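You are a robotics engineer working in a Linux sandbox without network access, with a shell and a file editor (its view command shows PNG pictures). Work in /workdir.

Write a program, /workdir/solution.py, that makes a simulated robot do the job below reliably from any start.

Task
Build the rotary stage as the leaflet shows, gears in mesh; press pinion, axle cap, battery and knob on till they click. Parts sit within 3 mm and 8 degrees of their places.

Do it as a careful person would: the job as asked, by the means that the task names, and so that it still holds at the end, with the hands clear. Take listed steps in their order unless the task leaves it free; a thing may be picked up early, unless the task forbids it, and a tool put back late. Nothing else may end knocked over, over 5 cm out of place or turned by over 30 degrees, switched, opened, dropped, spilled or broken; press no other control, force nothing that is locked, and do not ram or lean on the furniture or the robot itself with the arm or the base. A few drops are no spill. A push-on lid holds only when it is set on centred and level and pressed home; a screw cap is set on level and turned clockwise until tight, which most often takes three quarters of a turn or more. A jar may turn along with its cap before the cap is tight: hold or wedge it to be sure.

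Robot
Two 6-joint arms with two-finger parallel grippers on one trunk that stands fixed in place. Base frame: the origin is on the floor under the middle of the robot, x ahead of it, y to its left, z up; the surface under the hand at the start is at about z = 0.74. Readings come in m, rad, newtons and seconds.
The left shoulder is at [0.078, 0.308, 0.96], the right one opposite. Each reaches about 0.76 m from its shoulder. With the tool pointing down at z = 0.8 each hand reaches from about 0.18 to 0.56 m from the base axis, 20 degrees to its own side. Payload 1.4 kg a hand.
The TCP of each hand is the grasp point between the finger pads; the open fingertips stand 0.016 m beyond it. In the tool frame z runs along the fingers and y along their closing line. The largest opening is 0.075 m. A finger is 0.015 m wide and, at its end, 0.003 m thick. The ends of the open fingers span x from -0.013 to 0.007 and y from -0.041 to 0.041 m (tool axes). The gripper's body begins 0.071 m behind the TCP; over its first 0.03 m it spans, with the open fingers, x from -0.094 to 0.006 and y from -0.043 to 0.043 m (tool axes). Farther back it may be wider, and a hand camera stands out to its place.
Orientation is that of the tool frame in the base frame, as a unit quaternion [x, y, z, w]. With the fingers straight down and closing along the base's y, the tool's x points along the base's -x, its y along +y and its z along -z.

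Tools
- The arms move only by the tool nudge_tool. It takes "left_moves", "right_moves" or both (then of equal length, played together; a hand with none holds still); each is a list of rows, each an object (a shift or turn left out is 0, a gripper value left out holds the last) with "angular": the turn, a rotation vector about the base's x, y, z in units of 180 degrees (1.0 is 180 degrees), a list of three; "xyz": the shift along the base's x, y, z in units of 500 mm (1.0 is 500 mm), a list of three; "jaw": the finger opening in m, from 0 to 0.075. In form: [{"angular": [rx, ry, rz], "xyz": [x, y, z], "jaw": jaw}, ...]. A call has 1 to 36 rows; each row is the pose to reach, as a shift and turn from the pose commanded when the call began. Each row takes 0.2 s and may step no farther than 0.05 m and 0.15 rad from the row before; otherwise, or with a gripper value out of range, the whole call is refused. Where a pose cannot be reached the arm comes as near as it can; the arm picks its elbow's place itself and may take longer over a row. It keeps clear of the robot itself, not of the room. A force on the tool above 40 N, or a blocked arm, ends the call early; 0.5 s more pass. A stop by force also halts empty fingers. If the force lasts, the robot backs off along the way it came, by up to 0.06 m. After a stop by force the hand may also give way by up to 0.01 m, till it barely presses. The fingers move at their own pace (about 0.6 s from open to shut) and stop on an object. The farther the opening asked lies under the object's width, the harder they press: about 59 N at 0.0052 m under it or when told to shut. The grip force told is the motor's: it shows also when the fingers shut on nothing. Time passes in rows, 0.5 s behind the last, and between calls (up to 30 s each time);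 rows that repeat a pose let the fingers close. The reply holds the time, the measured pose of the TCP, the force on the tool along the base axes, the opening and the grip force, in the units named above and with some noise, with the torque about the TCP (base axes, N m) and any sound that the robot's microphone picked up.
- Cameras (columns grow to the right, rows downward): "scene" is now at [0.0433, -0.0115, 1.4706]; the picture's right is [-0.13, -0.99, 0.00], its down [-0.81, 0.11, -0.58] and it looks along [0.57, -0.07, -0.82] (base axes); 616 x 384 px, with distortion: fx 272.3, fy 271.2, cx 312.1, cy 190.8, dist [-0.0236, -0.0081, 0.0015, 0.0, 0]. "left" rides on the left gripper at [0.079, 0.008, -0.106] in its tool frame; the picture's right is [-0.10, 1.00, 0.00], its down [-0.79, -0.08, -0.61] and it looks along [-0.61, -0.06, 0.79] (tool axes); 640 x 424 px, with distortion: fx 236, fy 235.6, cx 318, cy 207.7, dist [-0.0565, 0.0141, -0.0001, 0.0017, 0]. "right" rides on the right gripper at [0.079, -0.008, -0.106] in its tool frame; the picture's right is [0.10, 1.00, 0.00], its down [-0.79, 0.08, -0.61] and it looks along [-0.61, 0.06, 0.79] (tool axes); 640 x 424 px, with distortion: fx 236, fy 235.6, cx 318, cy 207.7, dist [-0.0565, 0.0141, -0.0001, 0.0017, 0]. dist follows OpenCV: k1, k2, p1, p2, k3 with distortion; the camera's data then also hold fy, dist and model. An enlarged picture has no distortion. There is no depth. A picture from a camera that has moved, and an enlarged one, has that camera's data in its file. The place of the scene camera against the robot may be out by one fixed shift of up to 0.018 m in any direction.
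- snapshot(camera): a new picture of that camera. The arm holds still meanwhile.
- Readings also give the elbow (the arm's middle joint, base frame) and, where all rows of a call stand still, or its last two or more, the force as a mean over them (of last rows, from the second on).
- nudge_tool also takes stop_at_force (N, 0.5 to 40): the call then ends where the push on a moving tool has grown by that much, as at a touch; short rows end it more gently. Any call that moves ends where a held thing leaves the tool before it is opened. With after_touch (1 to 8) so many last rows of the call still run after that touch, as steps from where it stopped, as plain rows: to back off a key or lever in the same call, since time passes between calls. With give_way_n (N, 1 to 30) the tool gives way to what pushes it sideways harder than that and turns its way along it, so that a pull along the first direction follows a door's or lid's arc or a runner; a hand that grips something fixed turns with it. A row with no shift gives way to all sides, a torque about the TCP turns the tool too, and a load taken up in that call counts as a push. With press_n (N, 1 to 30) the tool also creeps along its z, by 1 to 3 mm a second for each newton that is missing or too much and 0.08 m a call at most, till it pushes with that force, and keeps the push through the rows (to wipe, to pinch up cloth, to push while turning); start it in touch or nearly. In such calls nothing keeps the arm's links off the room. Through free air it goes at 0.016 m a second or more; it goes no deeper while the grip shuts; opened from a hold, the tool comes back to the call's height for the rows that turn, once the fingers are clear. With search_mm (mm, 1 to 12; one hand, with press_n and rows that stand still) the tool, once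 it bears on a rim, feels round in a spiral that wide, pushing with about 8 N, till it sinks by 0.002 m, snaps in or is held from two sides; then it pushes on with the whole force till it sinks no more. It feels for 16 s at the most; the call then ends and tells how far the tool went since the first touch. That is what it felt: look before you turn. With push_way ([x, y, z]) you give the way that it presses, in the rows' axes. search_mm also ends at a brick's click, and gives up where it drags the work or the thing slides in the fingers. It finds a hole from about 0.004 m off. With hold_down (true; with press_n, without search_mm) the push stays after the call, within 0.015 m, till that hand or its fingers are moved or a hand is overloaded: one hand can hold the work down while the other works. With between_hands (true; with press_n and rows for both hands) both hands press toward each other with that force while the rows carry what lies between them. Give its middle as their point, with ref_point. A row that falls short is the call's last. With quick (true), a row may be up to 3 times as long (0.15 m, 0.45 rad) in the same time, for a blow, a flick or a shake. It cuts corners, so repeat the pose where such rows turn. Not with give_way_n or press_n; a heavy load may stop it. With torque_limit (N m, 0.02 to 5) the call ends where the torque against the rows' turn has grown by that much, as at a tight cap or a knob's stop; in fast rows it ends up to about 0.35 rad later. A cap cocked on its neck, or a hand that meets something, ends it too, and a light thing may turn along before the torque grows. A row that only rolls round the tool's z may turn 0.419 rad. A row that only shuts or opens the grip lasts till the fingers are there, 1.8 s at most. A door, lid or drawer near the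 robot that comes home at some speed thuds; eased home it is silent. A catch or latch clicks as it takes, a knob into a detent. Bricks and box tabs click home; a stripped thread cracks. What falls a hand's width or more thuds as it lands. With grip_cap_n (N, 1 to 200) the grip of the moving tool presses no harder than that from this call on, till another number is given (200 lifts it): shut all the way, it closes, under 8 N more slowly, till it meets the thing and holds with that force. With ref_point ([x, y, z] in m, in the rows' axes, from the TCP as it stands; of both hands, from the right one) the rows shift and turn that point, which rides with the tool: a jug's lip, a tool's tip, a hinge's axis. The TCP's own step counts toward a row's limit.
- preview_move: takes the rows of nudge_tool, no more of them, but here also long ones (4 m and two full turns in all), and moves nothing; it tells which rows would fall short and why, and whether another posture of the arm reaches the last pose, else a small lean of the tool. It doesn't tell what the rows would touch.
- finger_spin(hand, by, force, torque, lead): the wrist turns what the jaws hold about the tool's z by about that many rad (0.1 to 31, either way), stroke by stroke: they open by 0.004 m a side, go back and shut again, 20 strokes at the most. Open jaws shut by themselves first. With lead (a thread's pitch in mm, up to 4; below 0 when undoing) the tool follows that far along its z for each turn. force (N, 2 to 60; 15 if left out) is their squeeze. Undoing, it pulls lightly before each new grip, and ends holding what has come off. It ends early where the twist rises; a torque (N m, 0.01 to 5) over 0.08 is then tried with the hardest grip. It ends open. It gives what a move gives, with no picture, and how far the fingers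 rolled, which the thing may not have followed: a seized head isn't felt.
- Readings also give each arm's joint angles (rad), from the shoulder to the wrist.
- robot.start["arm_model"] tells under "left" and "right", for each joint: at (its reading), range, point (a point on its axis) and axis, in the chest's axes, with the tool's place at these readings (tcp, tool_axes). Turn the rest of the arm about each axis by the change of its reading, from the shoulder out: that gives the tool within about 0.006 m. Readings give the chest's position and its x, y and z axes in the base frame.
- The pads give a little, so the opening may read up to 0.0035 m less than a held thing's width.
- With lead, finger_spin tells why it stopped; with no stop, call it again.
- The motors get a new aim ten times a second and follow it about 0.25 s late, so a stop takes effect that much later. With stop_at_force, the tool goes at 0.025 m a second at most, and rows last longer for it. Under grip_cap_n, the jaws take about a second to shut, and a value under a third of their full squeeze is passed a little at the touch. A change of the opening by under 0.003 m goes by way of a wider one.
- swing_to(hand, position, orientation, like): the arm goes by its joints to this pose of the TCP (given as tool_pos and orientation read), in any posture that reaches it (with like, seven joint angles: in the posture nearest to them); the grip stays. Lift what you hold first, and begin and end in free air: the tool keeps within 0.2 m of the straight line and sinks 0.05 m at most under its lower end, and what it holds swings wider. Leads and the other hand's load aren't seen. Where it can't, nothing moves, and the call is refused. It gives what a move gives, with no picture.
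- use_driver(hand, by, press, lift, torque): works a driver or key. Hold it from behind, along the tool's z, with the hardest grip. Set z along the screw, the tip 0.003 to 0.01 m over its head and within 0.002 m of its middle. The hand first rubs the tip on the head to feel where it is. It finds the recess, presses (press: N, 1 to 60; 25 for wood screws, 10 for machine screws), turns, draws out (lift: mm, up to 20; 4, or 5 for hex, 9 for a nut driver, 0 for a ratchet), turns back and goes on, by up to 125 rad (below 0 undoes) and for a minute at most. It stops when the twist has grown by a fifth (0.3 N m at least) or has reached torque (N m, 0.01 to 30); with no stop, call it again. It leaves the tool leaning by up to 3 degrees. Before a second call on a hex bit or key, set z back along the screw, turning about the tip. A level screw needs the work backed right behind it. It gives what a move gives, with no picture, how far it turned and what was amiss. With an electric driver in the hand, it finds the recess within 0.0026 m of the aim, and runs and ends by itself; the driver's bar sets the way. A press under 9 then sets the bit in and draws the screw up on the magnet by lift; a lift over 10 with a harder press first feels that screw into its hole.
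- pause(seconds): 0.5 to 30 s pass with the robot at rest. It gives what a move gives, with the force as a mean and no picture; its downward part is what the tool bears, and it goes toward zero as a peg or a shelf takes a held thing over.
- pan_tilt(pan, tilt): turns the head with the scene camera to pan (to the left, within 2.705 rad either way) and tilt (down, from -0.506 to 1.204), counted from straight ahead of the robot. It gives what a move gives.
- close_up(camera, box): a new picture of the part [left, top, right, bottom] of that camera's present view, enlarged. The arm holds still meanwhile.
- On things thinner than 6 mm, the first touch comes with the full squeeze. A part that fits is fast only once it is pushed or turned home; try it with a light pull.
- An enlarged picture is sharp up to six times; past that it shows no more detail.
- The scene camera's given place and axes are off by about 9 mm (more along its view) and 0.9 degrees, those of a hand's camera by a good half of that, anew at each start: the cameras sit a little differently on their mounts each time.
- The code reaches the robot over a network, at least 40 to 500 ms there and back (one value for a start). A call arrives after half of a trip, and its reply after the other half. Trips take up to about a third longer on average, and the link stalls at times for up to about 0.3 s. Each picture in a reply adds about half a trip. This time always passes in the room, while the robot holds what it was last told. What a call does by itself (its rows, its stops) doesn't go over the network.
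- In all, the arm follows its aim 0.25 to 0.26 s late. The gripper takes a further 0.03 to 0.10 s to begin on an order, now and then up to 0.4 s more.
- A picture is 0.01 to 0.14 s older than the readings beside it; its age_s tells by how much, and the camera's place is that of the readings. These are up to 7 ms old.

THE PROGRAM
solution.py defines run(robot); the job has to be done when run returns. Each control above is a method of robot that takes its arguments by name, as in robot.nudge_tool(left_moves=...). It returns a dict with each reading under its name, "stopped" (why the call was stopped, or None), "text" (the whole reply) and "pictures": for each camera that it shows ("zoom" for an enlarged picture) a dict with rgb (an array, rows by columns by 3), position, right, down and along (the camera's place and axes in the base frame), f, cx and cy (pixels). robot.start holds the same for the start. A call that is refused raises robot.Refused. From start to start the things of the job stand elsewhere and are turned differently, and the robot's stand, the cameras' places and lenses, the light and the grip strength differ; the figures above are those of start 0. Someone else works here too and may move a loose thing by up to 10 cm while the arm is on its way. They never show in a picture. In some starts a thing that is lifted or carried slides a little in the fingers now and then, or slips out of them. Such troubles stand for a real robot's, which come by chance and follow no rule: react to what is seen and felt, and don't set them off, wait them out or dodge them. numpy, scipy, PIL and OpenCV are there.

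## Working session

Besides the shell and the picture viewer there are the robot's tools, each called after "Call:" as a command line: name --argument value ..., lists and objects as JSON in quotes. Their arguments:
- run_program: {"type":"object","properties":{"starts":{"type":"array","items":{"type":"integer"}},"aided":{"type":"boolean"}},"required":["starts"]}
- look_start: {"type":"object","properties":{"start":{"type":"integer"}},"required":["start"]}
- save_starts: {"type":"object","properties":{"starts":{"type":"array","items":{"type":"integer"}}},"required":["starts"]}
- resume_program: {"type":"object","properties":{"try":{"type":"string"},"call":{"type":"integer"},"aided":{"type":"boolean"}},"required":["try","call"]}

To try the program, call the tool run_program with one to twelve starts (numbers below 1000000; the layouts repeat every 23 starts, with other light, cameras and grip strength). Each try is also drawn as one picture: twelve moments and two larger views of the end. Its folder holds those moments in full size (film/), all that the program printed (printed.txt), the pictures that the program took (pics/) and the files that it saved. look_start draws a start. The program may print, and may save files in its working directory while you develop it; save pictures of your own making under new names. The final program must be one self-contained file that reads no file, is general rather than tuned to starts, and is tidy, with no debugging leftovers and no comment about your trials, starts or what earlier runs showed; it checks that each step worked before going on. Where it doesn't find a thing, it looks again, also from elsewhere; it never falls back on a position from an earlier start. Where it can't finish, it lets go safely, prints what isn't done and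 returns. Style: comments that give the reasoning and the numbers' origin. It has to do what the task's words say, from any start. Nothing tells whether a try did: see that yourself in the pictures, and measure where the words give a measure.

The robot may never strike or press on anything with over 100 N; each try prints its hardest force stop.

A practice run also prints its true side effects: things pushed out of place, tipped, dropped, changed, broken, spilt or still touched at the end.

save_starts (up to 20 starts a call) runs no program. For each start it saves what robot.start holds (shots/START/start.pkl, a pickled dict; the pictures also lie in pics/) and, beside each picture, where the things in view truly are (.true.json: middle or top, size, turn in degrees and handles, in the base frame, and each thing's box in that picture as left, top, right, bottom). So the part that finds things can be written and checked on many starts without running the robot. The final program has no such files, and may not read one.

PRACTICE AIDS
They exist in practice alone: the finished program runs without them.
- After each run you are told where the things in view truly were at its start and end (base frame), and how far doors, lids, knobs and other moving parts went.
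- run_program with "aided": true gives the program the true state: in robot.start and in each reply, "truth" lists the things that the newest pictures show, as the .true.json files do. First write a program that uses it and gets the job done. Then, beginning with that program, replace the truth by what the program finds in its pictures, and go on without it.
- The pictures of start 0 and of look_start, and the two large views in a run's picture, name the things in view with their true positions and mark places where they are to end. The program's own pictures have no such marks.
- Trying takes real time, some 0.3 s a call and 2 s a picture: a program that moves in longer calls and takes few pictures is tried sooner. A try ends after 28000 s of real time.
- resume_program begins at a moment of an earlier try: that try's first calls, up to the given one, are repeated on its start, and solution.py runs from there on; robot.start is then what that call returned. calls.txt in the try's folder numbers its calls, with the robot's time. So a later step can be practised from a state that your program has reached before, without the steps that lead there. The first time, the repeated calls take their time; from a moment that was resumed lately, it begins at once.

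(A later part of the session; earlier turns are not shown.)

```bash
cd /workdir && cat src/b_models.py src/c_vision.py
```

```text
# ---------------------------------------------------------------- the kit and the gripper

# All sizes were measured on the kit. The base's frame lies on the middle of the plate's top, with x to
# the right and y away as the leaflet draws it. A part's frame lies on the middle of its foot.

TABLE = -12.0  # the plate is 10 mm thick and stands on 2 mm feet
SPINDLE, AXLE, DIAL = (0.0, 0.0), (46.94, 27.1), (79.0, -79.0)
MOTOR, BATTERY = (62.53, -2.21), (-28.0, -74.0)
SOCKETS = [tuple(70 * toward(angle)[:2]) for angle in (85, 200, 312)]


def cradle(at, length, width, gap, height, wall=2.88):
    """Two brackets that leave a gap for the fingers in the middle of each long side."""
    x, y = length / 2, width / 2
    bracket = np.array([(gap / 2, y), (gap / 2, y - wall), (x - wall, y - wall), (x - wall, wall - y),
                        (gap / 2, wall - y), (gap / 2, -y), (x, -y), (x, y)])
    return [Solid(bracket * sign + at, 0, height) for sign in (1, -1)]


def pin(radius, at, z0, z1):
    return Solid(circle(radius, at), z0, z1, fillet=0.5, rim=EITHER, crease=UNSEEN, side=DARK)


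BASE = [Solid(oblong(200, 200, rounding=4), -10, 0, fillet=3.5, foot_fillet=3.5, crease=UNSEEN, foot=BRIGHT),
        *[Solid(circle(13.42, at), 0, 10, [circle(10.42, at)]) for at in SOCKETS],
        *cradle(MOTOR, 42.8, 32.8, 16.35, 11), *cradle(BATTERY, 81.9, 27.9, 32.3, 9),
        pin(5, SPINDLE, 0, 35.8), pin(3, AXLE, 23.8, 41.2), pin(3, DIAL, 6, 16.2),
        Solid(circle(6.87, AXLE), 0, 23.8, rim=EITHER, side=DARK),
        Solid(circle(8, DIAL, 6, 30), 0, 6, rim=DARK, crease=EITHER, side=DARK, foot=DARK),
        *[Solid(circle(3.3, at), 0, 1.5, rim=DARK, crease=UNSEEN, foot=DARK)
          for at in ((87, 87), (-87, 87), (-87, -87))]]


def dyed(colour, **others):
    return {"rim": colour, "foot": colour, "side": colour, **others}


def gear(teeth, root, tip, colour, holes=()):
    flank = [(root + share * (tip - root), half) for share, half in ((0, 2.05), (.5, 1.88), (.78, 1.3), (1, .53))]
    return Solid(toothed(teeth, flank), 0, 9.5, holes, **dyed(colour))


SHAPES = {
    "bush": [Solid(circle(9), 0, 24, [circle(5.5)], 0.3, 0.3, **dyed("yellow"))],
    "motor": [Solid(oblong(36, 26), 0, 21.8, **dyed(EITHER, crease=EITHER)),
              Solid(circle(5.8), 21.8, 24.2, **dyed("yellow", crease=UNSEEN)),
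              Solid(circle(2.5), 24.2, 33, rim=EITHER, crease=UNSEEN, side=EITHER)],
    "pinion": [gear(10, 11.58, 17.4, "red"), Solid(circle(7.27), 9.5, 17.6, fillet=0.5, rim=EITHER)],
    "idler": [gear(12, 14.6, 20.4, "yellow", [circle(3.4)])],
    "cap": [Solid(circle(8), 0, 11.7, fillet=1.3, foot_fillet=0.5, **dyed("green", crease=UNSEEN))],
    "gear": [gear(24, 32.47, 38.4, "blue"), Solid(circle(15.93), 9.5, 23.4, [circle(8.5)], rim=EITHER)],
    "post": [Solid(circle(10), 0, 41.6, foot_fillet=0.5, **dyed(DARK, crease=UNSEEN)), Solid(circle(5.1), 41.6, 44.3)],
    "battery": [Solid(oblong(75, 20.8), 0, 23.6, **dyed(DARK, crease=EITHER))],
    "knob": [Solid(circle(10.25), 0, 11, **dyed("orange", crease=UNSEEN)),
             Solid(circle(9.8), 11, 17, fillet=1.5, **dyed("orange", crease=UNSEEN, foot=UNSEEN))],
    "platter": [Solid(circle(85, corners=96), 0, 7.3, [oblong(25.8, 28.1, (x, 0), 4) for x in (30, -30)],
                      rim=DARK, foot=DARK, crease=UNSEEN, bore=EITHER)],
}


class Kind:
    """What there is to know about one kind of part.

    period: the turn after which it looks the same (0 if it is round).
    grips: (the way the hand faces in the part's frame, the width between the pads).
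    lows: the heights over its foot at which the fingertips may stand.
    entry: how far above its seat it first meets its counterpart.
    """

    def __init__(self, name, period, grips, lows, entry, clicks=False):
        self.name, self.period, self.grips, self.lows, self.entry, self.clicks = name, period, grips, lows, entry, clicks
        self.solids = SHAPES[name]
        self.height = max(solid.z1 for solid in self.solids)
        self.radius = max(solid.radius for solid in self.solids)
        self.middle = UP * self.height / 2


def all_round(width, step=10):
    return [(angle, width) for angle in range(0, 360, step)]


KINDS = {kind.name: kind for kind in (
    Kind("bush", 0, all_round(18), (9, 13), 35.8),
    Kind("motor", 180, [(0, 26), (90, 36), (180, 26), (270, 36)], (13,), 11),
    Kind("pinion", 36, all_round(14.5, 9), (10,), 9, clicks=True),
    Kind("idler", 30, all_round(40.8, 30), (1,), 17.4),
    Kind("cap", 0, all_round(16), (3,), 7.2, clicks=True),
    Kind("gear", 15, all_round(32, 15), (11,), 11.8),
    Kind("post", 0, all_round(20), (18, 24, 29), 10),
    Kind("battery", 180, [(0, 21), (180, 21)], (12,), 9, clicks=True),
    Kind("knob", 0, all_round(21), (4,), 10.2, clicks=True),
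    Kind("platter", 180, [(90, 34.2), (270, 34.2)], (0.5,), 8.4))}

# The leaflet's steps in their order, each part with its seat. The gears' turns are the leaflet's, in
# which they mesh.
STEPS = [("bush", upright(*SPINDLE, 0)), ("motor", upright(*MOTOR, 0)), ("pinion", upright(*MOTOR, 24, 7.2)),
         ("idler", upright(*AXLE, 23.8, 15)), ("cap", upright(*AXLE, 34)), ("gear", upright(*SPINDLE, 24)),
         *[("post", upright(*at, 0)) for at in SOCKETS],
         ("battery", upright(*BATTERY, 0)), ("knob", upright(*DIAL, 6)), ("platter", upright(*SPINDLE, 48))]
REST = [Solid(circle(45), -20, 0)]  # the wooden block under the platter, in the platter's frame


class Part:
    def __init__(self, kind, frame):
        self.kind, self.frame, self.seated = kind, frame, False

    @property
    def middle(self):
        return carry(self.frame, self.kind.middle)


# A finger's cross-sections at its tip, knee and root; y counts from the face of the pad.
FINGER = np.array([[(3.4, 0, 15.8), (4, 2.6, 15.8), (-6.5, 1.9, 15.8), (-6.5, 0, 15.8)],
                   [(10.1, 0, -11.3), (4.6, 6.9, -11.3), (-28.8, 6, -11.9), (-28.8, 0, -11.9)],
                   [(6, 0, -58), (5.3, 24.7, -58), (-60, 28, -50), (-60, 0, -46)]])


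def fingers(opening, shows=UNSEEN, margin=0.0):
    """Both fingers in the tool's frame, each as two wedges."""
    return [Hull((np.vstack(FINGER[k:k + 2]) + (0, opening / 2, 0)) * (1, side, 1), shows, margin)
            for side in (1, -1) for k in (0, 1)]


# ---------------------------------------------------------------- fitting shapes to pictures

class View:
    """An enlarged picture, which is a plain pinhole picture."""

    def __init__(self, picture):
        self.rgb = picture["rgb"].astype(np.float32)
        self.size = np.array(self.rgb.shape[1::-1])
        self.f, self.centre = picture["f"], np.array([picture["cx"], picture["cy"]])
        self.camera = camera_pose(picture)

    def pixels(self, points):
        return self.centre + self.f * points[..., :2] / np.maximum(points[..., 2:], 1.0)

    def rays(self, pixels):
        flat = (np.asarray(pixels, float) - self.centre) / self.f
        return np.concatenate([flat, np.ones(flat.shape[:-1] + (1,))], -1)

    def holds(self, pixels, border):
        return np.all((pixels >= border) & (pixels <= self.size - 1 - border), -1)

    def colours(self, pixels, blur=0.0):
        image = cv2.GaussianBlur(self.rgb, (0, 0), blur) if blur > 0.4 else self.rgb
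        pixels = pixels.astype(np.float32)
        return cv2.remap(image, pixels[..., 0], pixels[..., 1], cv2.INTER_LINEAR, borderMode=cv2.BORDER_REPLICATE)


def camera_pose(picture):
    left, _, right = np.linalg.svd(np.array([picture["right"], picture["down"], picture["along"]]).T)
    return pose(1000 * np.array(picture["position"]), left @ right)


def hidden(points, others):
    """Which points (camera frame) lie behind one of the others, given as (solids, pose) pairs."""
    result = np.zeros(len(points), bool)
    for solids, frame in others:
        back = inverse(frame)
        local = carry(back, points)
        for solid in solids:
            result |= solid.hides(local, back[:3, 3])
    return result


class Edges:
    """The points of a body's edges that a view should show, with their normals in the picture."""

    def __init__(self, view, solids, frame, others=(), step=2.0, border=4):
        rows = np.vstack([solid.edges(inverse(frame)[:3, 3], step) for solid in solids])
        points = carry(frame, rows[:, :3])
        pixels = view.pixels(points)
        along = view.pixels(points + 0.1 * rows[:, 3:6] @ frame[:3, :3].T) - pixels
        out = view.pixels(points + 0.1 * rows[:, 6:9] @ frame[:3, :3].T) - pixels
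        normals = unit(along[:, ::-1] * (1, -1))
        normals *= np.where(np.einsum("ij,ij->i", normals, out) < 0, -1, 1)[:, None]
        # An edge seen nearly end on has no clear direction in the picture.
        keep = (points[:, 2] > 20) & view.holds(pixels, border)
        keep &= np.linalg.norm(along, axis=1) * points[:, 2] / view.f > 0.025
        keep[keep] = ~hidden(points[keep], [(solids, frame), *others])
        self.view, self.keep, self.points, self.depths = view, keep, rows[keep, :3], points[keep, 2]
        self.pixels, self.normals, self.mix = pixels[keep], normals[keep], rows[keep, 9].astype(int)

    def falls(self, pixels, blur):
        """How much each edge's mix falls across it at these pixels (edges x places x 2)."""
        across = self.normals[:, None] * max(1.0, blur)
        change = self.view.colours(pixels - across, blur) - self.view.colours(pixels + across, blur)
        fall = np.einsum("ijk,ik->ij", change, MIX_WEIGHTS[self.mix])
        return np.where((self.mix == MIX_NAMES.index(EITHER))[:, None], np.abs(fall), fall)

    def seek(self, reach):
        """Finds the best edge within reach (pixels) of each point: its offset, and its worth from 0 to 1."""
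        stride = max(0.5, reach / 10)
        offsets = np.arange(-math.ceil(reach / stride) - 1, math.ceil(reach / stride) + 2) * stride
        fall = self.falls(self.pixels[:, None] + offsets[:, None] * self.normals[:, None], max(0.8, stride))
        mid = fall[:, 1:-1]
        peaks = (mid >= fall[:, :-2]) & (mid > fall[:, 2:]) & (mid > FAINTEST)
        merit = peaks * np.sqrt(np.clip(mid, 0, 60)) * np.exp(-0.5 * (offsets[1:-1] / (0.6 * reach)) ** 2)
        row, best = np.arange(len(fall)), merit.argmax(1) + 1
        before, top, after = fall[row, best - 1], fall[row, best], fall[row, best + 1]
        offset = offsets[best] + stride * np.clip(0.5 * (after - before) / np.maximum(2 * top - before - after, 1e-3), -1, 1)
        return offset, (merit.max(1) > 0) * np.clip(top / CLEAR, 0, 1)


FAINTEST, CLEAR = 2.5, 14.0  # grey levels across an edge: just above the grain, and beyond doubt


def doubt(shift, turn, axes=np.eye(3)):
    """The weights of a prior pose from its spreads (mm, degrees), each one number or three along axes."""
    weights = np.zeros((6, 6))
    weights[:3, :3] = axes @ np.diag(np.ones(3) / np.square(turn)) @ axes.T
    weights[3:, 3:] = axes @ np.diag(np.ones(3) / np.square(shift)) @ axes.T
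    return weights


class Fit:
    """The pose in the camera's frame at which a body's edges lie on those of one or more views.

    The prior pose counts with the weights given, for turns about pivot. Each round seeks edges within
    a smaller reach (mm across the line of sight). Afterward, share tells how much of the outline
    was found where it should be, found how many mm of edge that is, and spread how sure the pose is.
    """

    def __init__(self, views, solids, prior, weights, pivot, reaches, others=(), begin=None, step=1.5):
        self.frame = prior if begin is None else begin
        self.share, self.found, self.spread = 0.0, 0.0, np.linalg.inv(weights)
        for reach in reaches:
            marks = [self.gather(view, solids, others, step * max(1.0, reach / 2), reach) for view in views]
            marks = np.vstack(marks)
            if len(marks) < 6:
                self.share = self.found = 0.0
                return
            for narrow in (1.0, 0.7, 0.5, 0.35, 0.35):
                miss = self.improve(marks, prior, weights, pivot, narrow)
            good = (marks[:, 6] > 0.25) & (np.abs(miss) < np.maximum(0.3 * marks[:, 8], 2 * marks[:, 7]))
            self.share, self.found = good.mean(), good.sum() * step * max(1.0, reach / 2)
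            self.marks, self.good = marks, good

    def gather(self, view, solids, others, step, reach):
        """Rows of (point, normal, place of the edge found, worth, noise, reach), as tangents of angles."""
        edges = Edges(view, solids, self.frame, others, step)
        if not len(edges.points):
            return np.zeros((0, 9))
        pixels = max(2.0, reach * view.f / np.median(edges.depths))
        offset, worth = edges.seek(pixels)
        place = np.einsum("ij,ij->i", edges.normals, edges.pixels - view.centre) + offset
        # Neighbouring points share their errors, so noise is per 4 mm of edge: 0.3 pixels and 0.06 mm.
        noise = np.hypot(np.hypot(0.3, 0.04 * pixels) / view.f, 0.06 / edges.depths)
        return np.c_[edges.points, edges.normals, place / view.f, worth, noise * max(1.0, 4 / step) ** 0.5,
                     np.full(len(place), pixels / view.f)]

    def improve(self, marks, prior, weights, pivot, narrow):
        """One Gauss-Newton step, with Tukey's weights against edges of other things."""
        points, normals = carry(self.frame, marks[:, :3]), marks[:, 3:5]
        centre = carry(self.frame @ inverse(prior), pivot)
        place = np.einsum("ij,ij->i", normals, points[:, :2] / points[:, 2:])
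        miss = marks[:, 5] - place
        slope = np.c_[normals, -place] / points[:, 2:]
        jacobian = np.c_[np.radians(np.cross(points - centre, slope)), slope]
        limit = np.maximum(1.5 * narrow * marks[:, 8], 2 * marks[:, 7])
        weight = marks[:, 6] * np.clip(1 - (miss / limit) ** 2, 0, 1) ** 2 / marks[:, 7] ** 2
        off = np.r_[spin_of(self.frame[:3, :3] @ prior[:3, :3].T), centre - pivot]
        self.spread = np.linalg.inv(jacobian.T @ (weight[:, None] * jacobian) + weights)
        change = self.spread @ (jacobian.T @ (weight * miss) - weights @ off)
        self.frame = pose(change[3:]) @ turned(self.frame, change[:3], centre)
        return miss


def sweep(view, solids, frames, reach, others=(), step=3.0, keep=1):
    """Slides each of the trial poses over the picture by up to reach (mm) and gives the best matches."""
    results = []
    for frame in frames:
        edges = Edges(view, solids, frame, others, step)
        if len(edges.points) < 6:
            continue
        depth = np.median(edges.depths)
        stride = max(1.0, reach * view.f / depth / 12)
        grid = np.arange(-12, 13) * stride
        shifts = np.stack(np.meshgrid(grid, grid), -1).reshape(-1, 2)
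        score = np.tanh(edges.falls(edges.pixels[:, None] + shifts, 0.7 * stride) / (1.5 * CLEAR)).mean(0)
        best = score.argmax()
        middle = edges.pixels.mean(0)
        ray, moved = view.rays(middle), view.rays(middle + shifts[best])
        results.append((score[best], pose(depth * (moved - ray)) @ frame))
    return sorted(results, key=lambda result: -result[0])[:keep]
```

```bash
cd /workdir && cat src/d_arm.py src/e_plan.py
```

```text
# ---------------------------------------------------------------- the arms

# From the robot's arm model: each joint's offset from the one before with the arm straight up, its
# axis and its range. Angles count from that upright posture.
UPPER_ARM, FOREARM, WRIST, WRIST_TO_TCP = 264.0, 252.24, 74.0, np.array([44, 0, 166.3])
OFFSETS = [(0, 0, 0), (20, 0, 0), (0, 0, UPPER_ARM), (0, 0, FOREARM), (0, 0, WRIST), (0, 0, 0)]
AXES = np.array([(0, 0, 1), (0, 1, 0), (0, 1, 0), (0, 1, 0), (-1, 0, 0), (0, 0, -1)], float)
LOWEST, HIGHEST = np.array([-120, -88, 0, -74, -88, -118]), np.array([120, 118, 161, 101.8, 88, 118])
SHOULDERS = {"left": (60, 300, 960), "right": (60, -300, 960)}
DOWN = np.diag([-1.0, 1.0, -1.0])
TIP = np.array([0, 0, 15.8])


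def tool_turn(yaw, tilt, roll=0.0):
    """Fingers down and facing yaw, then swung forward by tilt, then rolled about their own line."""
    return spin((0, 0, yaw)) @ spin((0, -tilt, 0)) @ DOWN @ spin((0, 0, roll))


def joint_frames(angles):
    """The frames of the six joints and of the tool, from the shoulder."""
    frames = [np.eye(4)]
    for offset, axis, angle in zip(OFFSETS, AXES, angles):
        frames.append(frames[-1] @ pose(offset, spin(axis * angle)))
    return frames[1:] + [frames[-1] @ pose(WRIST_TO_TCP)]


def joint_angles(tools):
    """The inverse of joint_frames for any number of tool poses. Out of reach, the elbow comes out as 0."""
    turn = tools[..., :3, :3] @ DOWN
    wrist = tools[..., :3, 3] - tools[..., :3, :3] @ WRIST_TO_TCP
    swing = np.arctan2(wrist[..., 1], wrist[..., 0])
    cos, sin = np.cos(swing)[..., None], np.sin(swing)[..., None]
    ahead, aside = cos * turn[..., 0, :] + sin * turn[..., 1, :], cos * turn[..., 1, :] - sin * turn[..., 0, :]
    pitch = np.arctan2(ahead[..., 2], turn[..., 2, 2])
    out = np.hypot(wrist[..., 0], wrist[..., 1]) - OFFSETS[1][0] + WRIST * np.sin(pitch)
    up = wrist[..., 2] + WRIST * np.cos(pitch)
    elbow = np.arccos(np.clip((out ** 2 + up ** 2 - UPPER_ARM ** 2 - FOREARM ** 2) / (2 * UPPER_ARM * FOREARM), -1, 1))
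    lift = np.arctan2(out, up) - np.arctan2(FOREARM * np.sin(elbow), UPPER_ARM + FOREARM * np.cos(elbow))
    return np.degrees(np.stack([swing, lift, elbow, pitch + np.pi - lift - elbow,
                                -np.arcsin(np.clip(aside[..., 2], -1, 1)), np.arctan2(aside[..., 0], aside[..., 1])], -1))


def gravity_levers(angles):
    """How far out the hand hangs from the shoulder, elbow and wrist, in units of 100 mm."""
    frames = joint_frames(angles)
    weight = carry(frames[-1], (-40, 0, -120))
    return np.array([0, *[(weight - frame[:3, 3]) @ toward(angles[0]) for frame in frames[1:4]], 0, 0]) / 100


class Trouble(Exception):
    """A step did not go as it should; the caller decides how to go on."""


class Link:
    """The robot, with its newest readings and what its microphone has picked up."""

    def __init__(self, robot):
        self.robot, self.reply, self.clicks = robot, robot.start, 0

    def act(self, name, **arguments):
        try:
            self.reply = getattr(self.robot, name)(**arguments)
        except self.robot.Refused as refusal:
            raise Trouble(f"the robot refused {name}: {refusal}") from None
        self.clicks += "click" in self.reply["text"].lower()
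        return self.reply

    def enlarge(self, camera, centre, half_width):
        """A picture of the camera's view around a pixel; the box is kept within the view."""
        size = np.array(self.robot.start["pictures"][camera]["rgb"].shape[1::-1])
        half = np.clip(half_width, size[0] / 12, size[0] / 2) * size / size[0]
        centre = np.clip(centre, half, size - half)
        box = [int(value) for value in (*(centre - half), *(centre + half))]
        return View(self.robot.close_up(camera=camera, box=box)["pictures"]["zoom"])

    def picture(self, camera, frame, points, margin):
        """A picture that holds the points and margin (mm) around them, from a camera at frame."""
        lens, local = self.robot.start["pictures"][camera], carry(inverse(frame), points)
        depths = np.maximum(local[:, 2:], 30)
        pixels, border = lens["f"] * local[:, :2] / depths + (lens["cx"], lens["cy"]), lens["f"] * margin / depths
        low, high = (pixels - border).min(0), (pixels + border).max(0)
        return self.enlarge(camera, (low + high) / 2, np.max((high - low) * (0.5, 0.78)))


class Hand:
    """One arm, steered by where its tool truly is in the base's frame rather than by its readings.

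    The difference is learnt from pictures of the base with a Kalman filter. Its state holds where the
    shoulder stands, each joint's offset and sag, the turn of the camera on its mount, and a local rest
    (backlash and all else) that fades as the hand moves on.
    """

    STAND, OFFSET, SAG, MOUNT, LOCAL = slice(0, 3), slice(3, 9), slice(9, 15), slice(15, 18), slice(18, 24)
    SPREADS = np.array([12, 12, 8] + [2, 3, 3, 3, 3, 3.5] + [0.4] * 6 + [0.5] * 3 + [0.2] * 3 + [1.3] * 3)

    def __init__(self, link, side):
        self.link, self.side, self.shoulder = link, side, np.eye(4)
        self.given_mount = inverse(self.reading) @ camera_pose(link.robot.start["pictures"][side])
        self.mount, self.state, self.spread = self.given_mount, np.zeros(24), np.diag(self.SPREADS ** 2)
        self.part, self.held = None, None  # what is in the fingers, and its pose in the tool's frame

    def stand(self, robot_frame):
        """Takes the robot's pose in the base's frame, which is only roughly known."""
        self.shoulder = robot_frame @ pose(SHOULDERS[self.side])
        self.state[self.STAND] = 0
        self.spread[:4, :4] += np.diag(self.SPREADS[:4] ** 2)

    def told(self, name):
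        return np.array(self.link.reply[f"{self.side}_{name}"])

    @property
    def reading(self):
        return pose(1000 * self.told("tool_pos"), Rotation.from_quat(self.told("orientation")).as_matrix())

    @property
    def opening(self):
        return 1000 * float(self.told("grip_width"))

    @property
    def push(self):
        """How hard the tool presses down (N). Upright forces show little of the joints' friction."""
        return float(self.told("ft_force")[2])

    @property
    def tool(self):
        return self.true_pose(self.reading, self.state)

    def true_pose(self, reading, state):
        angles = joint_angles(pose(np.negative(SHOULDERS[self.side])) @ reading)
        angles = angles + state[self.OFFSET] + state[self.SAG] * gravity_levers(angles)
        tool = pose(state[self.STAND]) @ self.shoulder @ joint_frames(angles)[-1]
        local = state[self.LOCAL]
        return pose(local[3:]) @ turned(tool, local[:3], tool[:3, 3])

    def eye(self, state=None):
        """The camera's pose in the tool's frame."""
        return turned(self.mount, (self.state if state is None else state)[self.MOUNT], TIP)

    def angles_for(self, tools):
        """Near enough the joint readings at which the tool takes these poses."""
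        angles = joint_angles(inverse(pose(self.state[self.STAND]) @ self.shoulder) @ tools)
        usual_levers = np.array([0, 4.8, 2.6, 0.3, 0, 0])
        return angles - (self.state[self.OFFSET] + self.state[self.SAG] * usual_levers) * (angles[..., 2:3] > 0)

    def reading_for(self, tool):
        reading = pose(SHOULDERS[self.side]) @ joint_frames(self.angles_for(tool))[-1]
        for _ in range(3):
            reading = reading @ inverse(self.true_pose(reading, self.state)) @ tool
        return reading

    def slack(self, tools):
        """By how many degrees the nearest joint stays off its stop, or the elbow off full stretch."""
        angles = self.angles_for(tools)
        return np.minimum(angles - LOWEST, HIGHEST - angles).min(-1)

    # Moves. They count from the pose that is read rather than from the one last commanded: the
    # friction offset between the two then cancels as long as the joints keep their direction.

    def send(self, readings, jaw=None, **options):
        """Plays one row for each pose, in calls of 20 rows so that no turn nears half a circle."""
        start = before = self.reading
        for first in range(0, len(readings), 20):
            batch = readings[first:first + 20]
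            rows = [{"xyz": ((row[:3, 3] - start[:3, 3]) / 500).tolist(),
                     "angular": (spin_of(row[:3, :3] @ start[:3, :3].T) / 180).tolist(),
                     **({} if jaw is None else {"jaw": float(np.clip(jaw, 0, 75)) / 1000})} for row in batch]
            reply = self.link.act("nudge_tool", **{f"{self.side}_moves": rows}, **options)
            start = batch[-1]
            if reply["stopped"]:
                break
        # The local error keeps for about 100 mm; any move may cross the backlash.
        gone = np.linalg.norm(self.reading[:3, 3] - before[:3, 3]) + 3 * np.linalg.norm(spin_of(inverse(before) @ self.reading))
        kept = np.r_[np.ones(18), np.full(6, math.exp(-gone / 100))]
        self.state, self.spread = kept * self.state, np.outer(kept, kept) * self.spread
        self.spread += np.diag(self.SPREADS ** 2 * np.r_[np.zeros(18), np.maximum(1 - kept[18:] ** 2, 0.3)])
        return reply["stopped"]

    def rows_through(self, readings, stride):
        """Cuts straight lines through the poses into rows of stride (mm) and 8 degrees at the most."""
        rows, last = [], self.reading
        for goal in readings:
            shift, turn = goal[:3, 3] - last[:3, 3], spin_of(goal[:3, :3] @ last[:3, :3].T)
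            count = math.ceil(max(np.linalg.norm(shift) / stride, np.linalg.norm(turn) / 8, 1e-6))
            rows += [pose(last[:3, 3] + shift * k / count, spin(turn * k / count) @ last[:3, :3])
                     for k in range(1, count + 1)]
            last = goal
        return rows

    def move(self, *tools, stride=20, jaw=None, **options):
        """Goes straight through the poses; the last row is held once so that the arm catches up."""
        rows = self.rows_through([self.reading_for(tool) for tool in tools], stride)
        return self.send(rows + rows[-1:], jaw, **options)

    def shift(self, by, **options):
        goal = pose(self.shoulder[:3, :3].T @ by) @ self.reading
        rows = self.rows_through([goal], options.pop("stride", 20))
        return self.send(rows + rows[-1:], **options)

    def set_jaw(self, opening):
        self.send([self.reading] * 2, opening)

    def travel(self, goal, height, jaw=None):
        """Rises to height (of the TCP), swings over the goal and comes down on it.

        The swing blends joint angles and corrects the place to an arc about the shoulder, so it
        neither leaves the arm's reach nor takes the wrist round through its stop.
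        """
        start = self.tool
        ends = [self.within_reach(pose(UP * max(0, height - end[2, 3])) @ end) for end in (start, goal)]
        angles = [self.angles_for(end) for end in ends]
        heights = [self.reading_for(end)[2, 3] for end in ends]
        over = []
        for share in np.linspace(0, 1, 2 + int(np.abs(angles[1] - angles[0]).max() / 7))[1:-1]:
            reading = pose(SHOULDERS[self.side]) @ joint_frames(angles[0] + share * (angles[1] - angles[0]))[-1]
            reading[2, 3] = max(reading[2, 3], min(heights))
            over.append(reading)
        path = [self.reading_for(ends[0]), *over, self.reading_for(ends[1]), self.reading_for(goal)]
        rows = self.rows_through(path, 30 if self.part else 45)
        if self.send(rows + rows[-1:], jaw):
            raise Trouble(f"the {self.side} arm was stopped on its way: {self.link.reply['stopped']}")

    def within_reach(self, tool):
        """The pose, drawn in toward the shoulder as far as it takes to keep the elbow bent."""
        inward = unit((self.shoulder[:3, 3] - tool[:3, 3]) * (1, 1, 0))
        for _ in range(40):
            if self.angles_for(tool)[2] > 14:
                break
            tool = pose(2 * inward) @ tool
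        return tool

    # Pictures

    def look(self, points, margin):
        """A picture of the points. Its camera pose is the true one, and it notes the reading."""
        view = self.link.picture(self.side, self.tool @ self.eye(), np.atleast_2d(points), margin)
        view.reading = view.camera @ inverse(self.given_mount)
        view.camera = self.true_pose(view.reading, self.state) @ self.eye()
        return view

    def in_the_way(self, margin=1.5, load=True):
        """The fingers and their load, as things that hide others from the hand's camera."""
        frame = inverse(self.eye())
        things = [(fingers(self.opening, margin=margin), frame)]
        return things + ([(self.part.kind.solids, frame @ self.held)] if self.part and load else [])

    def find_fingers(self):
        """Finds where the camera truly sits. The gap between the open fingers gives its distance."""
        view, prior, solids = self.look(carry(self.tool, TIP), 62), inverse(self.given_mount), fingers(self.opening, DARK)
        trials = [pose(prior[:3, 3] * more) @ prior for more in np.arange(-0.1, 0.11, 0.025)]
        fit = max((Fit([view], solids, prior, doubt(6, 0.1), carry(prior, TIP), (3, 2, 1, 0.7, 0.5), begin=begin, step=0.5)
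                   for _, begin in sweep(view, solids, trials, 12, step=1.0, keep=2)), key=lambda fit: fit.share)
        if fit.share < 0.45:
            raise Trouble(f"the {self.side} camera doesn't show its fingers clearly")
        self.mount = inverse(fit.frame)

    def find_base(self, view, things, pivot, learn=True):
        """Fits the base to a picture and gives the tool's true pose. Things (in the base's frame) hide it.

        An arm that presses on something bends by 0.25 mm a newton, and nothing is learnt from that.
        """
        def seen(state):
            return inverse(self.true_pose(view.reading, state) @ self.eye(state))

        def apart(frame, other):
            return np.r_[spin_of(frame[:3, :3] @ other[:3, :3].T), carry(frame, pivot) - carry(other, pivot)]

        def slopes(state):
            return np.array([apart(seen(state + 0.01 * step), seen(state)) for step in np.eye(24)]).T / 0.01

        prior, slope = seen(self.state), slopes(self.state)
        expected = slope @ self.spread @ slope.T + (0 if learn else np.diag([0.5] * 3 + [3] * 3) ** 2)
        others = self.in_the_way() + [(solids, prior @ frame) for solids, frame in things]

        def fit_from(begin, reaches):
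            return Fit([view], BASE, prior, np.linalg.inv(expected), carry(prior, pivot), reaches, others, begin)

        fit = fit_from(prior, (5, 3, 1.5, 0.8))
        if fit.share < 0.75:
            # A wrist that is off by up to 10 degrees turns the picture; the other errors mostly shift it.
            tool = inverse(self.eye())
            trials = [turned(prior, tool[:3, 2] * roll, tool[:3, 3]) for roll in range(-10, 11, 2)]
            fits = [fit_from(begin, (10, 6, 4, 3, 1.5, 0.8)) for _, begin in sweep(view, BASE, trials, 35, others, keep=4)]
            fit = max(fits + [fit], key=lambda fit: fit.share)
        if fit.share < 0.6 or fit.found < 80:
            raise Trouble(f"the {self.side} camera doesn't find the base")
        if learn:
            state = self.state
            for _ in range(3):
                slope = slopes(state)
                expected = slope @ self.spread @ slope.T
                gain = self.spread @ slope.T @ np.linalg.inv(expected)
                state = self.state + gain @ (apart(fit.frame, seen(state)) + slope @ (state - self.state))
            self.state, self.spread = state, self.spread - gain @ (expected - fit.spread) @ gain.T
        view.camera = inverse(fit.frame)
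        return view.camera @ inverse(self.eye())


# ---------------------------------------------------------------- choosing hand and grip

TILTS = (-20, -10, 0, 10, 20, 27, 33, 38, 42, 46, 50, 54)
IMPOSSIBLE = 1e3
PICK_ROOM, RELEASE_ROOM = 14, 6  # how much wider than the part the fingers stand (mm)


def gripper_points(opening):
    """Points on the outside of fingers, body and camera in the tool's frame, some 5 mm apart below."""
    rings = np.vstack([np.linspace(FINGER[0], FINGER[1], 7), np.linspace(FINGER[1], FINGER[2], 7)[1:]])
    skin = np.vstack([np.linspace(rings[:, k], rings[:, k + 1], count, endpoint=False).reshape(-1, 3)
                      for k, count in enumerate((2, 5, 2))] + [rings[:, 3]]) + (0, opening / 2, 0)
    body = [(x, y, z) for y in np.linspace(-50, 50, 9) for x, z in
            [(8, -104), (8, -83), *[(x, -62) for x in np.linspace(-94, 8, 8)]]]
    camera = [(79 + x, y, z - 106) for y in (-20, -7, 7, 20) for x, z in circle(17, corners=10)]
    stalk = np.linspace((8, 0, -102), (62, 0, -102), 6)
    return np.vstack([skin, skin * (1, -1, 1), body, camera, stalk])


class Relief:
    """The heights of everything around a place, on a 1 mm grid, and of the same grown by margins."""

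    MARGINS, HALF = (1, 2, 4, 6, 9), 220

    def __init__(self, things, around):
        self.corner = np.round(around[:2]) - self.HALF
        heights = np.full((2 * self.HALF, 2 * self.HALF), TABLE, np.float32)
        blocks = []
        for solids, frame in things:
            for solid in solids:
                corners = carry(frame, [(*xy, z) for z in (solid.z0, solid.z1) for xy in solid.start[:solid.count]])
                outline = corners[:solid.count] if lean(frame) < 3 else corners[ConvexHull(corners[:, :2], qhull_options="QJ").vertices]
                blocks.append((corners[:, 2].max(), np.round(outline[:, :2] - self.corner).astype(np.int32)))
        for top, outline in sorted(blocks, key=lambda block: block[0]):
            cv2.fillPoly(heights, [outline], float(top))
        # The leaflet's easel: it leans back from a line 250 mm behind the middle of the base.
        x, y = np.meshgrid(*(self.corner[:, None] + np.arange(2 * self.HALF)))
        heights = np.maximum(heights, np.where(np.abs(x) < 250, 1.5 * (y - 250), TABLE)).astype(np.float32)
        self.grown = [cv2.dilate(heights, cv2.getStructuringElement(cv2.MORPH_ELLIPSE, (2 * margin + 1,) * 2))
                      for margin in self.MARGINS]

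    def clearance(self, tools, opening):
        """The least gap (mm) at each tool pose. Fingertips may come right down on what is below them."""
        local = gripper_points(opening)
        points = (local @ tools[:, :3, :3].transpose(0, 2, 1) + tools[:, None, :3, 3]).astype(np.float32)
        cells = np.clip(np.round(points[..., :2] - self.corner).astype(int), 0, 2 * self.HALF - 1)
        cells, ease = cells[..., 1] * 2 * self.HALF + cells[..., 0], np.where(local[:, 2] > -5, 30, 1)
        gaps = [np.minimum(margin, (points[..., 2] - grown.ravel()[cells] + 0.5) * ease)
                for margin, grown in zip(self.MARGINS, self.grown)]
        return np.max(gaps, 0).min(1)


def grip_pose(facing, tilt, low):
    """The tool's pose in a part's frame with the lowest corner of the fingertips at height low.

    The part's axis runs through the middle of upright pads, and ever nearer to that corner the more
    they lean, so that the pads bear on it as far down as they can.
    """
    turn = tool_turn(facing, tilt)
    corner = turn @ FINGER[0, 0 if tilt >= 0 else 3]
    return pose(UP * low - corner - toward(facing) * math.copysign(5 - abs(tilt) / 12, tilt), turn)


def effort(hand, tools, openings, relief):
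    """How awkward each tool pose is, from the arm's posture and the room around the hand."""
    cost = np.zeros(len(tools))
    for rise, least_bend in ((0, 13), (35, 8)):
        angles = hand.angles_for(pose(UP * rise) @ tools)
        slack = np.delete(np.minimum(angles - LOWEST, HIGHEST - angles), 2, 1).min(1)
        # The TCP keeps 200 mm ahead of the shoulders, clear of the deck that the arms stand on.
        ahead = carry(inverse(hand.shoulder), tools[:, :3, 3])[:, 0]
        cost += np.where((angles[:, 2] < least_bend) | (angles[:, 2] > 150) | (slack < 3) | (ahead < 120), IMPOSSIBLE,
                         (np.maximum(0, 42 - angles[:, 2]) / 16) ** 2 / 2 + (np.maximum(0, 14 - slack) / 8) ** 2 / 2)
    for opening in np.unique(openings):
        chosen = (cost < IMPOSSIBLE) & (openings == opening)
        if chosen.any():
            gap = relief.clearance(tools[chosen], opening)
            cost[chosen] += np.where(gap < 1, IMPOSSIBLE, ((9 - gap) / 4) ** 2)
    return cost


class Move:
    """One hand taking a part from where it is to a goal, with the tool's pose in the part's frame."""

    def __init__(self, cost, hand, grip, width, goal):
        self.cost, self.hand, self.grip, self.width, self.goal = cost, hand, grip, width, goal


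class Planner:
    """Weighs every grip on a part of one kind, for both hands, among the things given."""

    def __init__(self, hands, kind, things):
        self.hands, self.kind, self.things = hands, kind, things
        choices = list(itertools.product(TILTS, kind.lows, kind.grips))
        self.shape = (len(TILTS) * len(kind.lows), len(kind.grips))
        self.grips = np.array([grip_pose(facing, tilt, low) for tilt, low, (facing, _) in choices])
        self.widths = np.array([width for _, _, (_, width) in choices], float)
        self.facings = np.array([facing for facing, _ in kind.grips])
        # Nearly upright fingers bear best on a part and give the camera its best view.
        self.liking = np.array([((tilt - 8) / 35) ** 2 + 0.1 * kind.lows.index(low) for tilt, low, _ in choices])
        turns = self.facings[:, None] - self.facings
        self.alike = (np.abs(wrap(turns, kind.period)) < 1e-6) if kind.period else np.ones(turns.shape, bool)

    def costs(self, frame, room, more=()):
        relief = Relief([*self.things, *more], frame[:3, 3])
        return [(effort(hand, frame @ self.grips, self.widths + room, relief) + self.liking / 2).reshape(self.shape)
                for hand in self.hands]

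    def best(self, picking, placing, goal):
        """The cheapest pair of a grip and a twin of it that the part's symmetry allows at the goal."""
        total = np.array(picking)[..., None] + np.array(placing)[..., None, :] + np.where(self.alike, 0, IMPOSSIBLE)
        side, posture, first, second = np.unravel_index(total.argmin(), total.shape)
        index = np.ravel_multi_index((posture, first), self.shape)
        turn = upright(0, 0, 0, self.facings[second] - self.facings[first])
        return Move(total.min(), self.hands[side], self.grips[index], self.widths[index], goal @ turn)

    def free_spots(self):
        """Places on the table in a ring about the base, where the kit is laid out, with room all round."""
        relief, room = Relief(self.things, np.zeros(3)), self.kind.radius + 14
        for x, y in itertools.product(range(-180, 181, 30), range(-165, 166, 30)):
            cells = np.round(np.vstack([circle(room * share, (x, y), 16) for share in (0.3, 0.65, 1)]) - relief.corner)
            cells = np.clip(cells, 0, 2 * relief.HALF - 1).astype(int)
            if relief.grown[-1][cells[:, 1], cells[:, 0]].max() <= TABLE:
                yield x, y

    def first_move(self, frame, goal, beneath=()):
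        """The move to the goal, or where that is awkward, to a spot from which a new grip is easier."""
        picking, placing = self.costs(frame, PICK_ROOM, beneath), self.costs(goal, RELEASE_ROOM)
        move = self.best(picking, placing, goal)
        least = np.min(picking) + np.min(placing) + DETOUR
        if move.cost <= least or beneath or least >= IMPOSSIBLE:
            return move
        # Spots within easy reach of both arms come first.
        shoulders = np.array([hand.shoulder[:2, 3] for hand in self.hands])
        spots = sorted(self.free_spots(), key=lambda spot: np.linalg.norm(shoulders - spot, axis=1).max())
        yaws = range(0, 180, 30) if self.kind.period == 180 else [heading(frame[:3, 0])]
        for tried, spot in enumerate(spots[:8] + spots[8::5]):
            for yaw in yaws:
                halt = upright(*spot, TABLE, yaw)
                passing = self.costs(halt, PICK_ROOM)
                first = self.best(picking, passing, halt)
                first.cost += self.best(passing, placing, goal).cost + DETOUR
                move = min(move, first, key=lambda move: move.cost)
            if move.cost < least + 0.5 + 0.2 * tried:
                break
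        return move


DETOUR = 2.0  # the cost of setting a part down and gripping it anew
```

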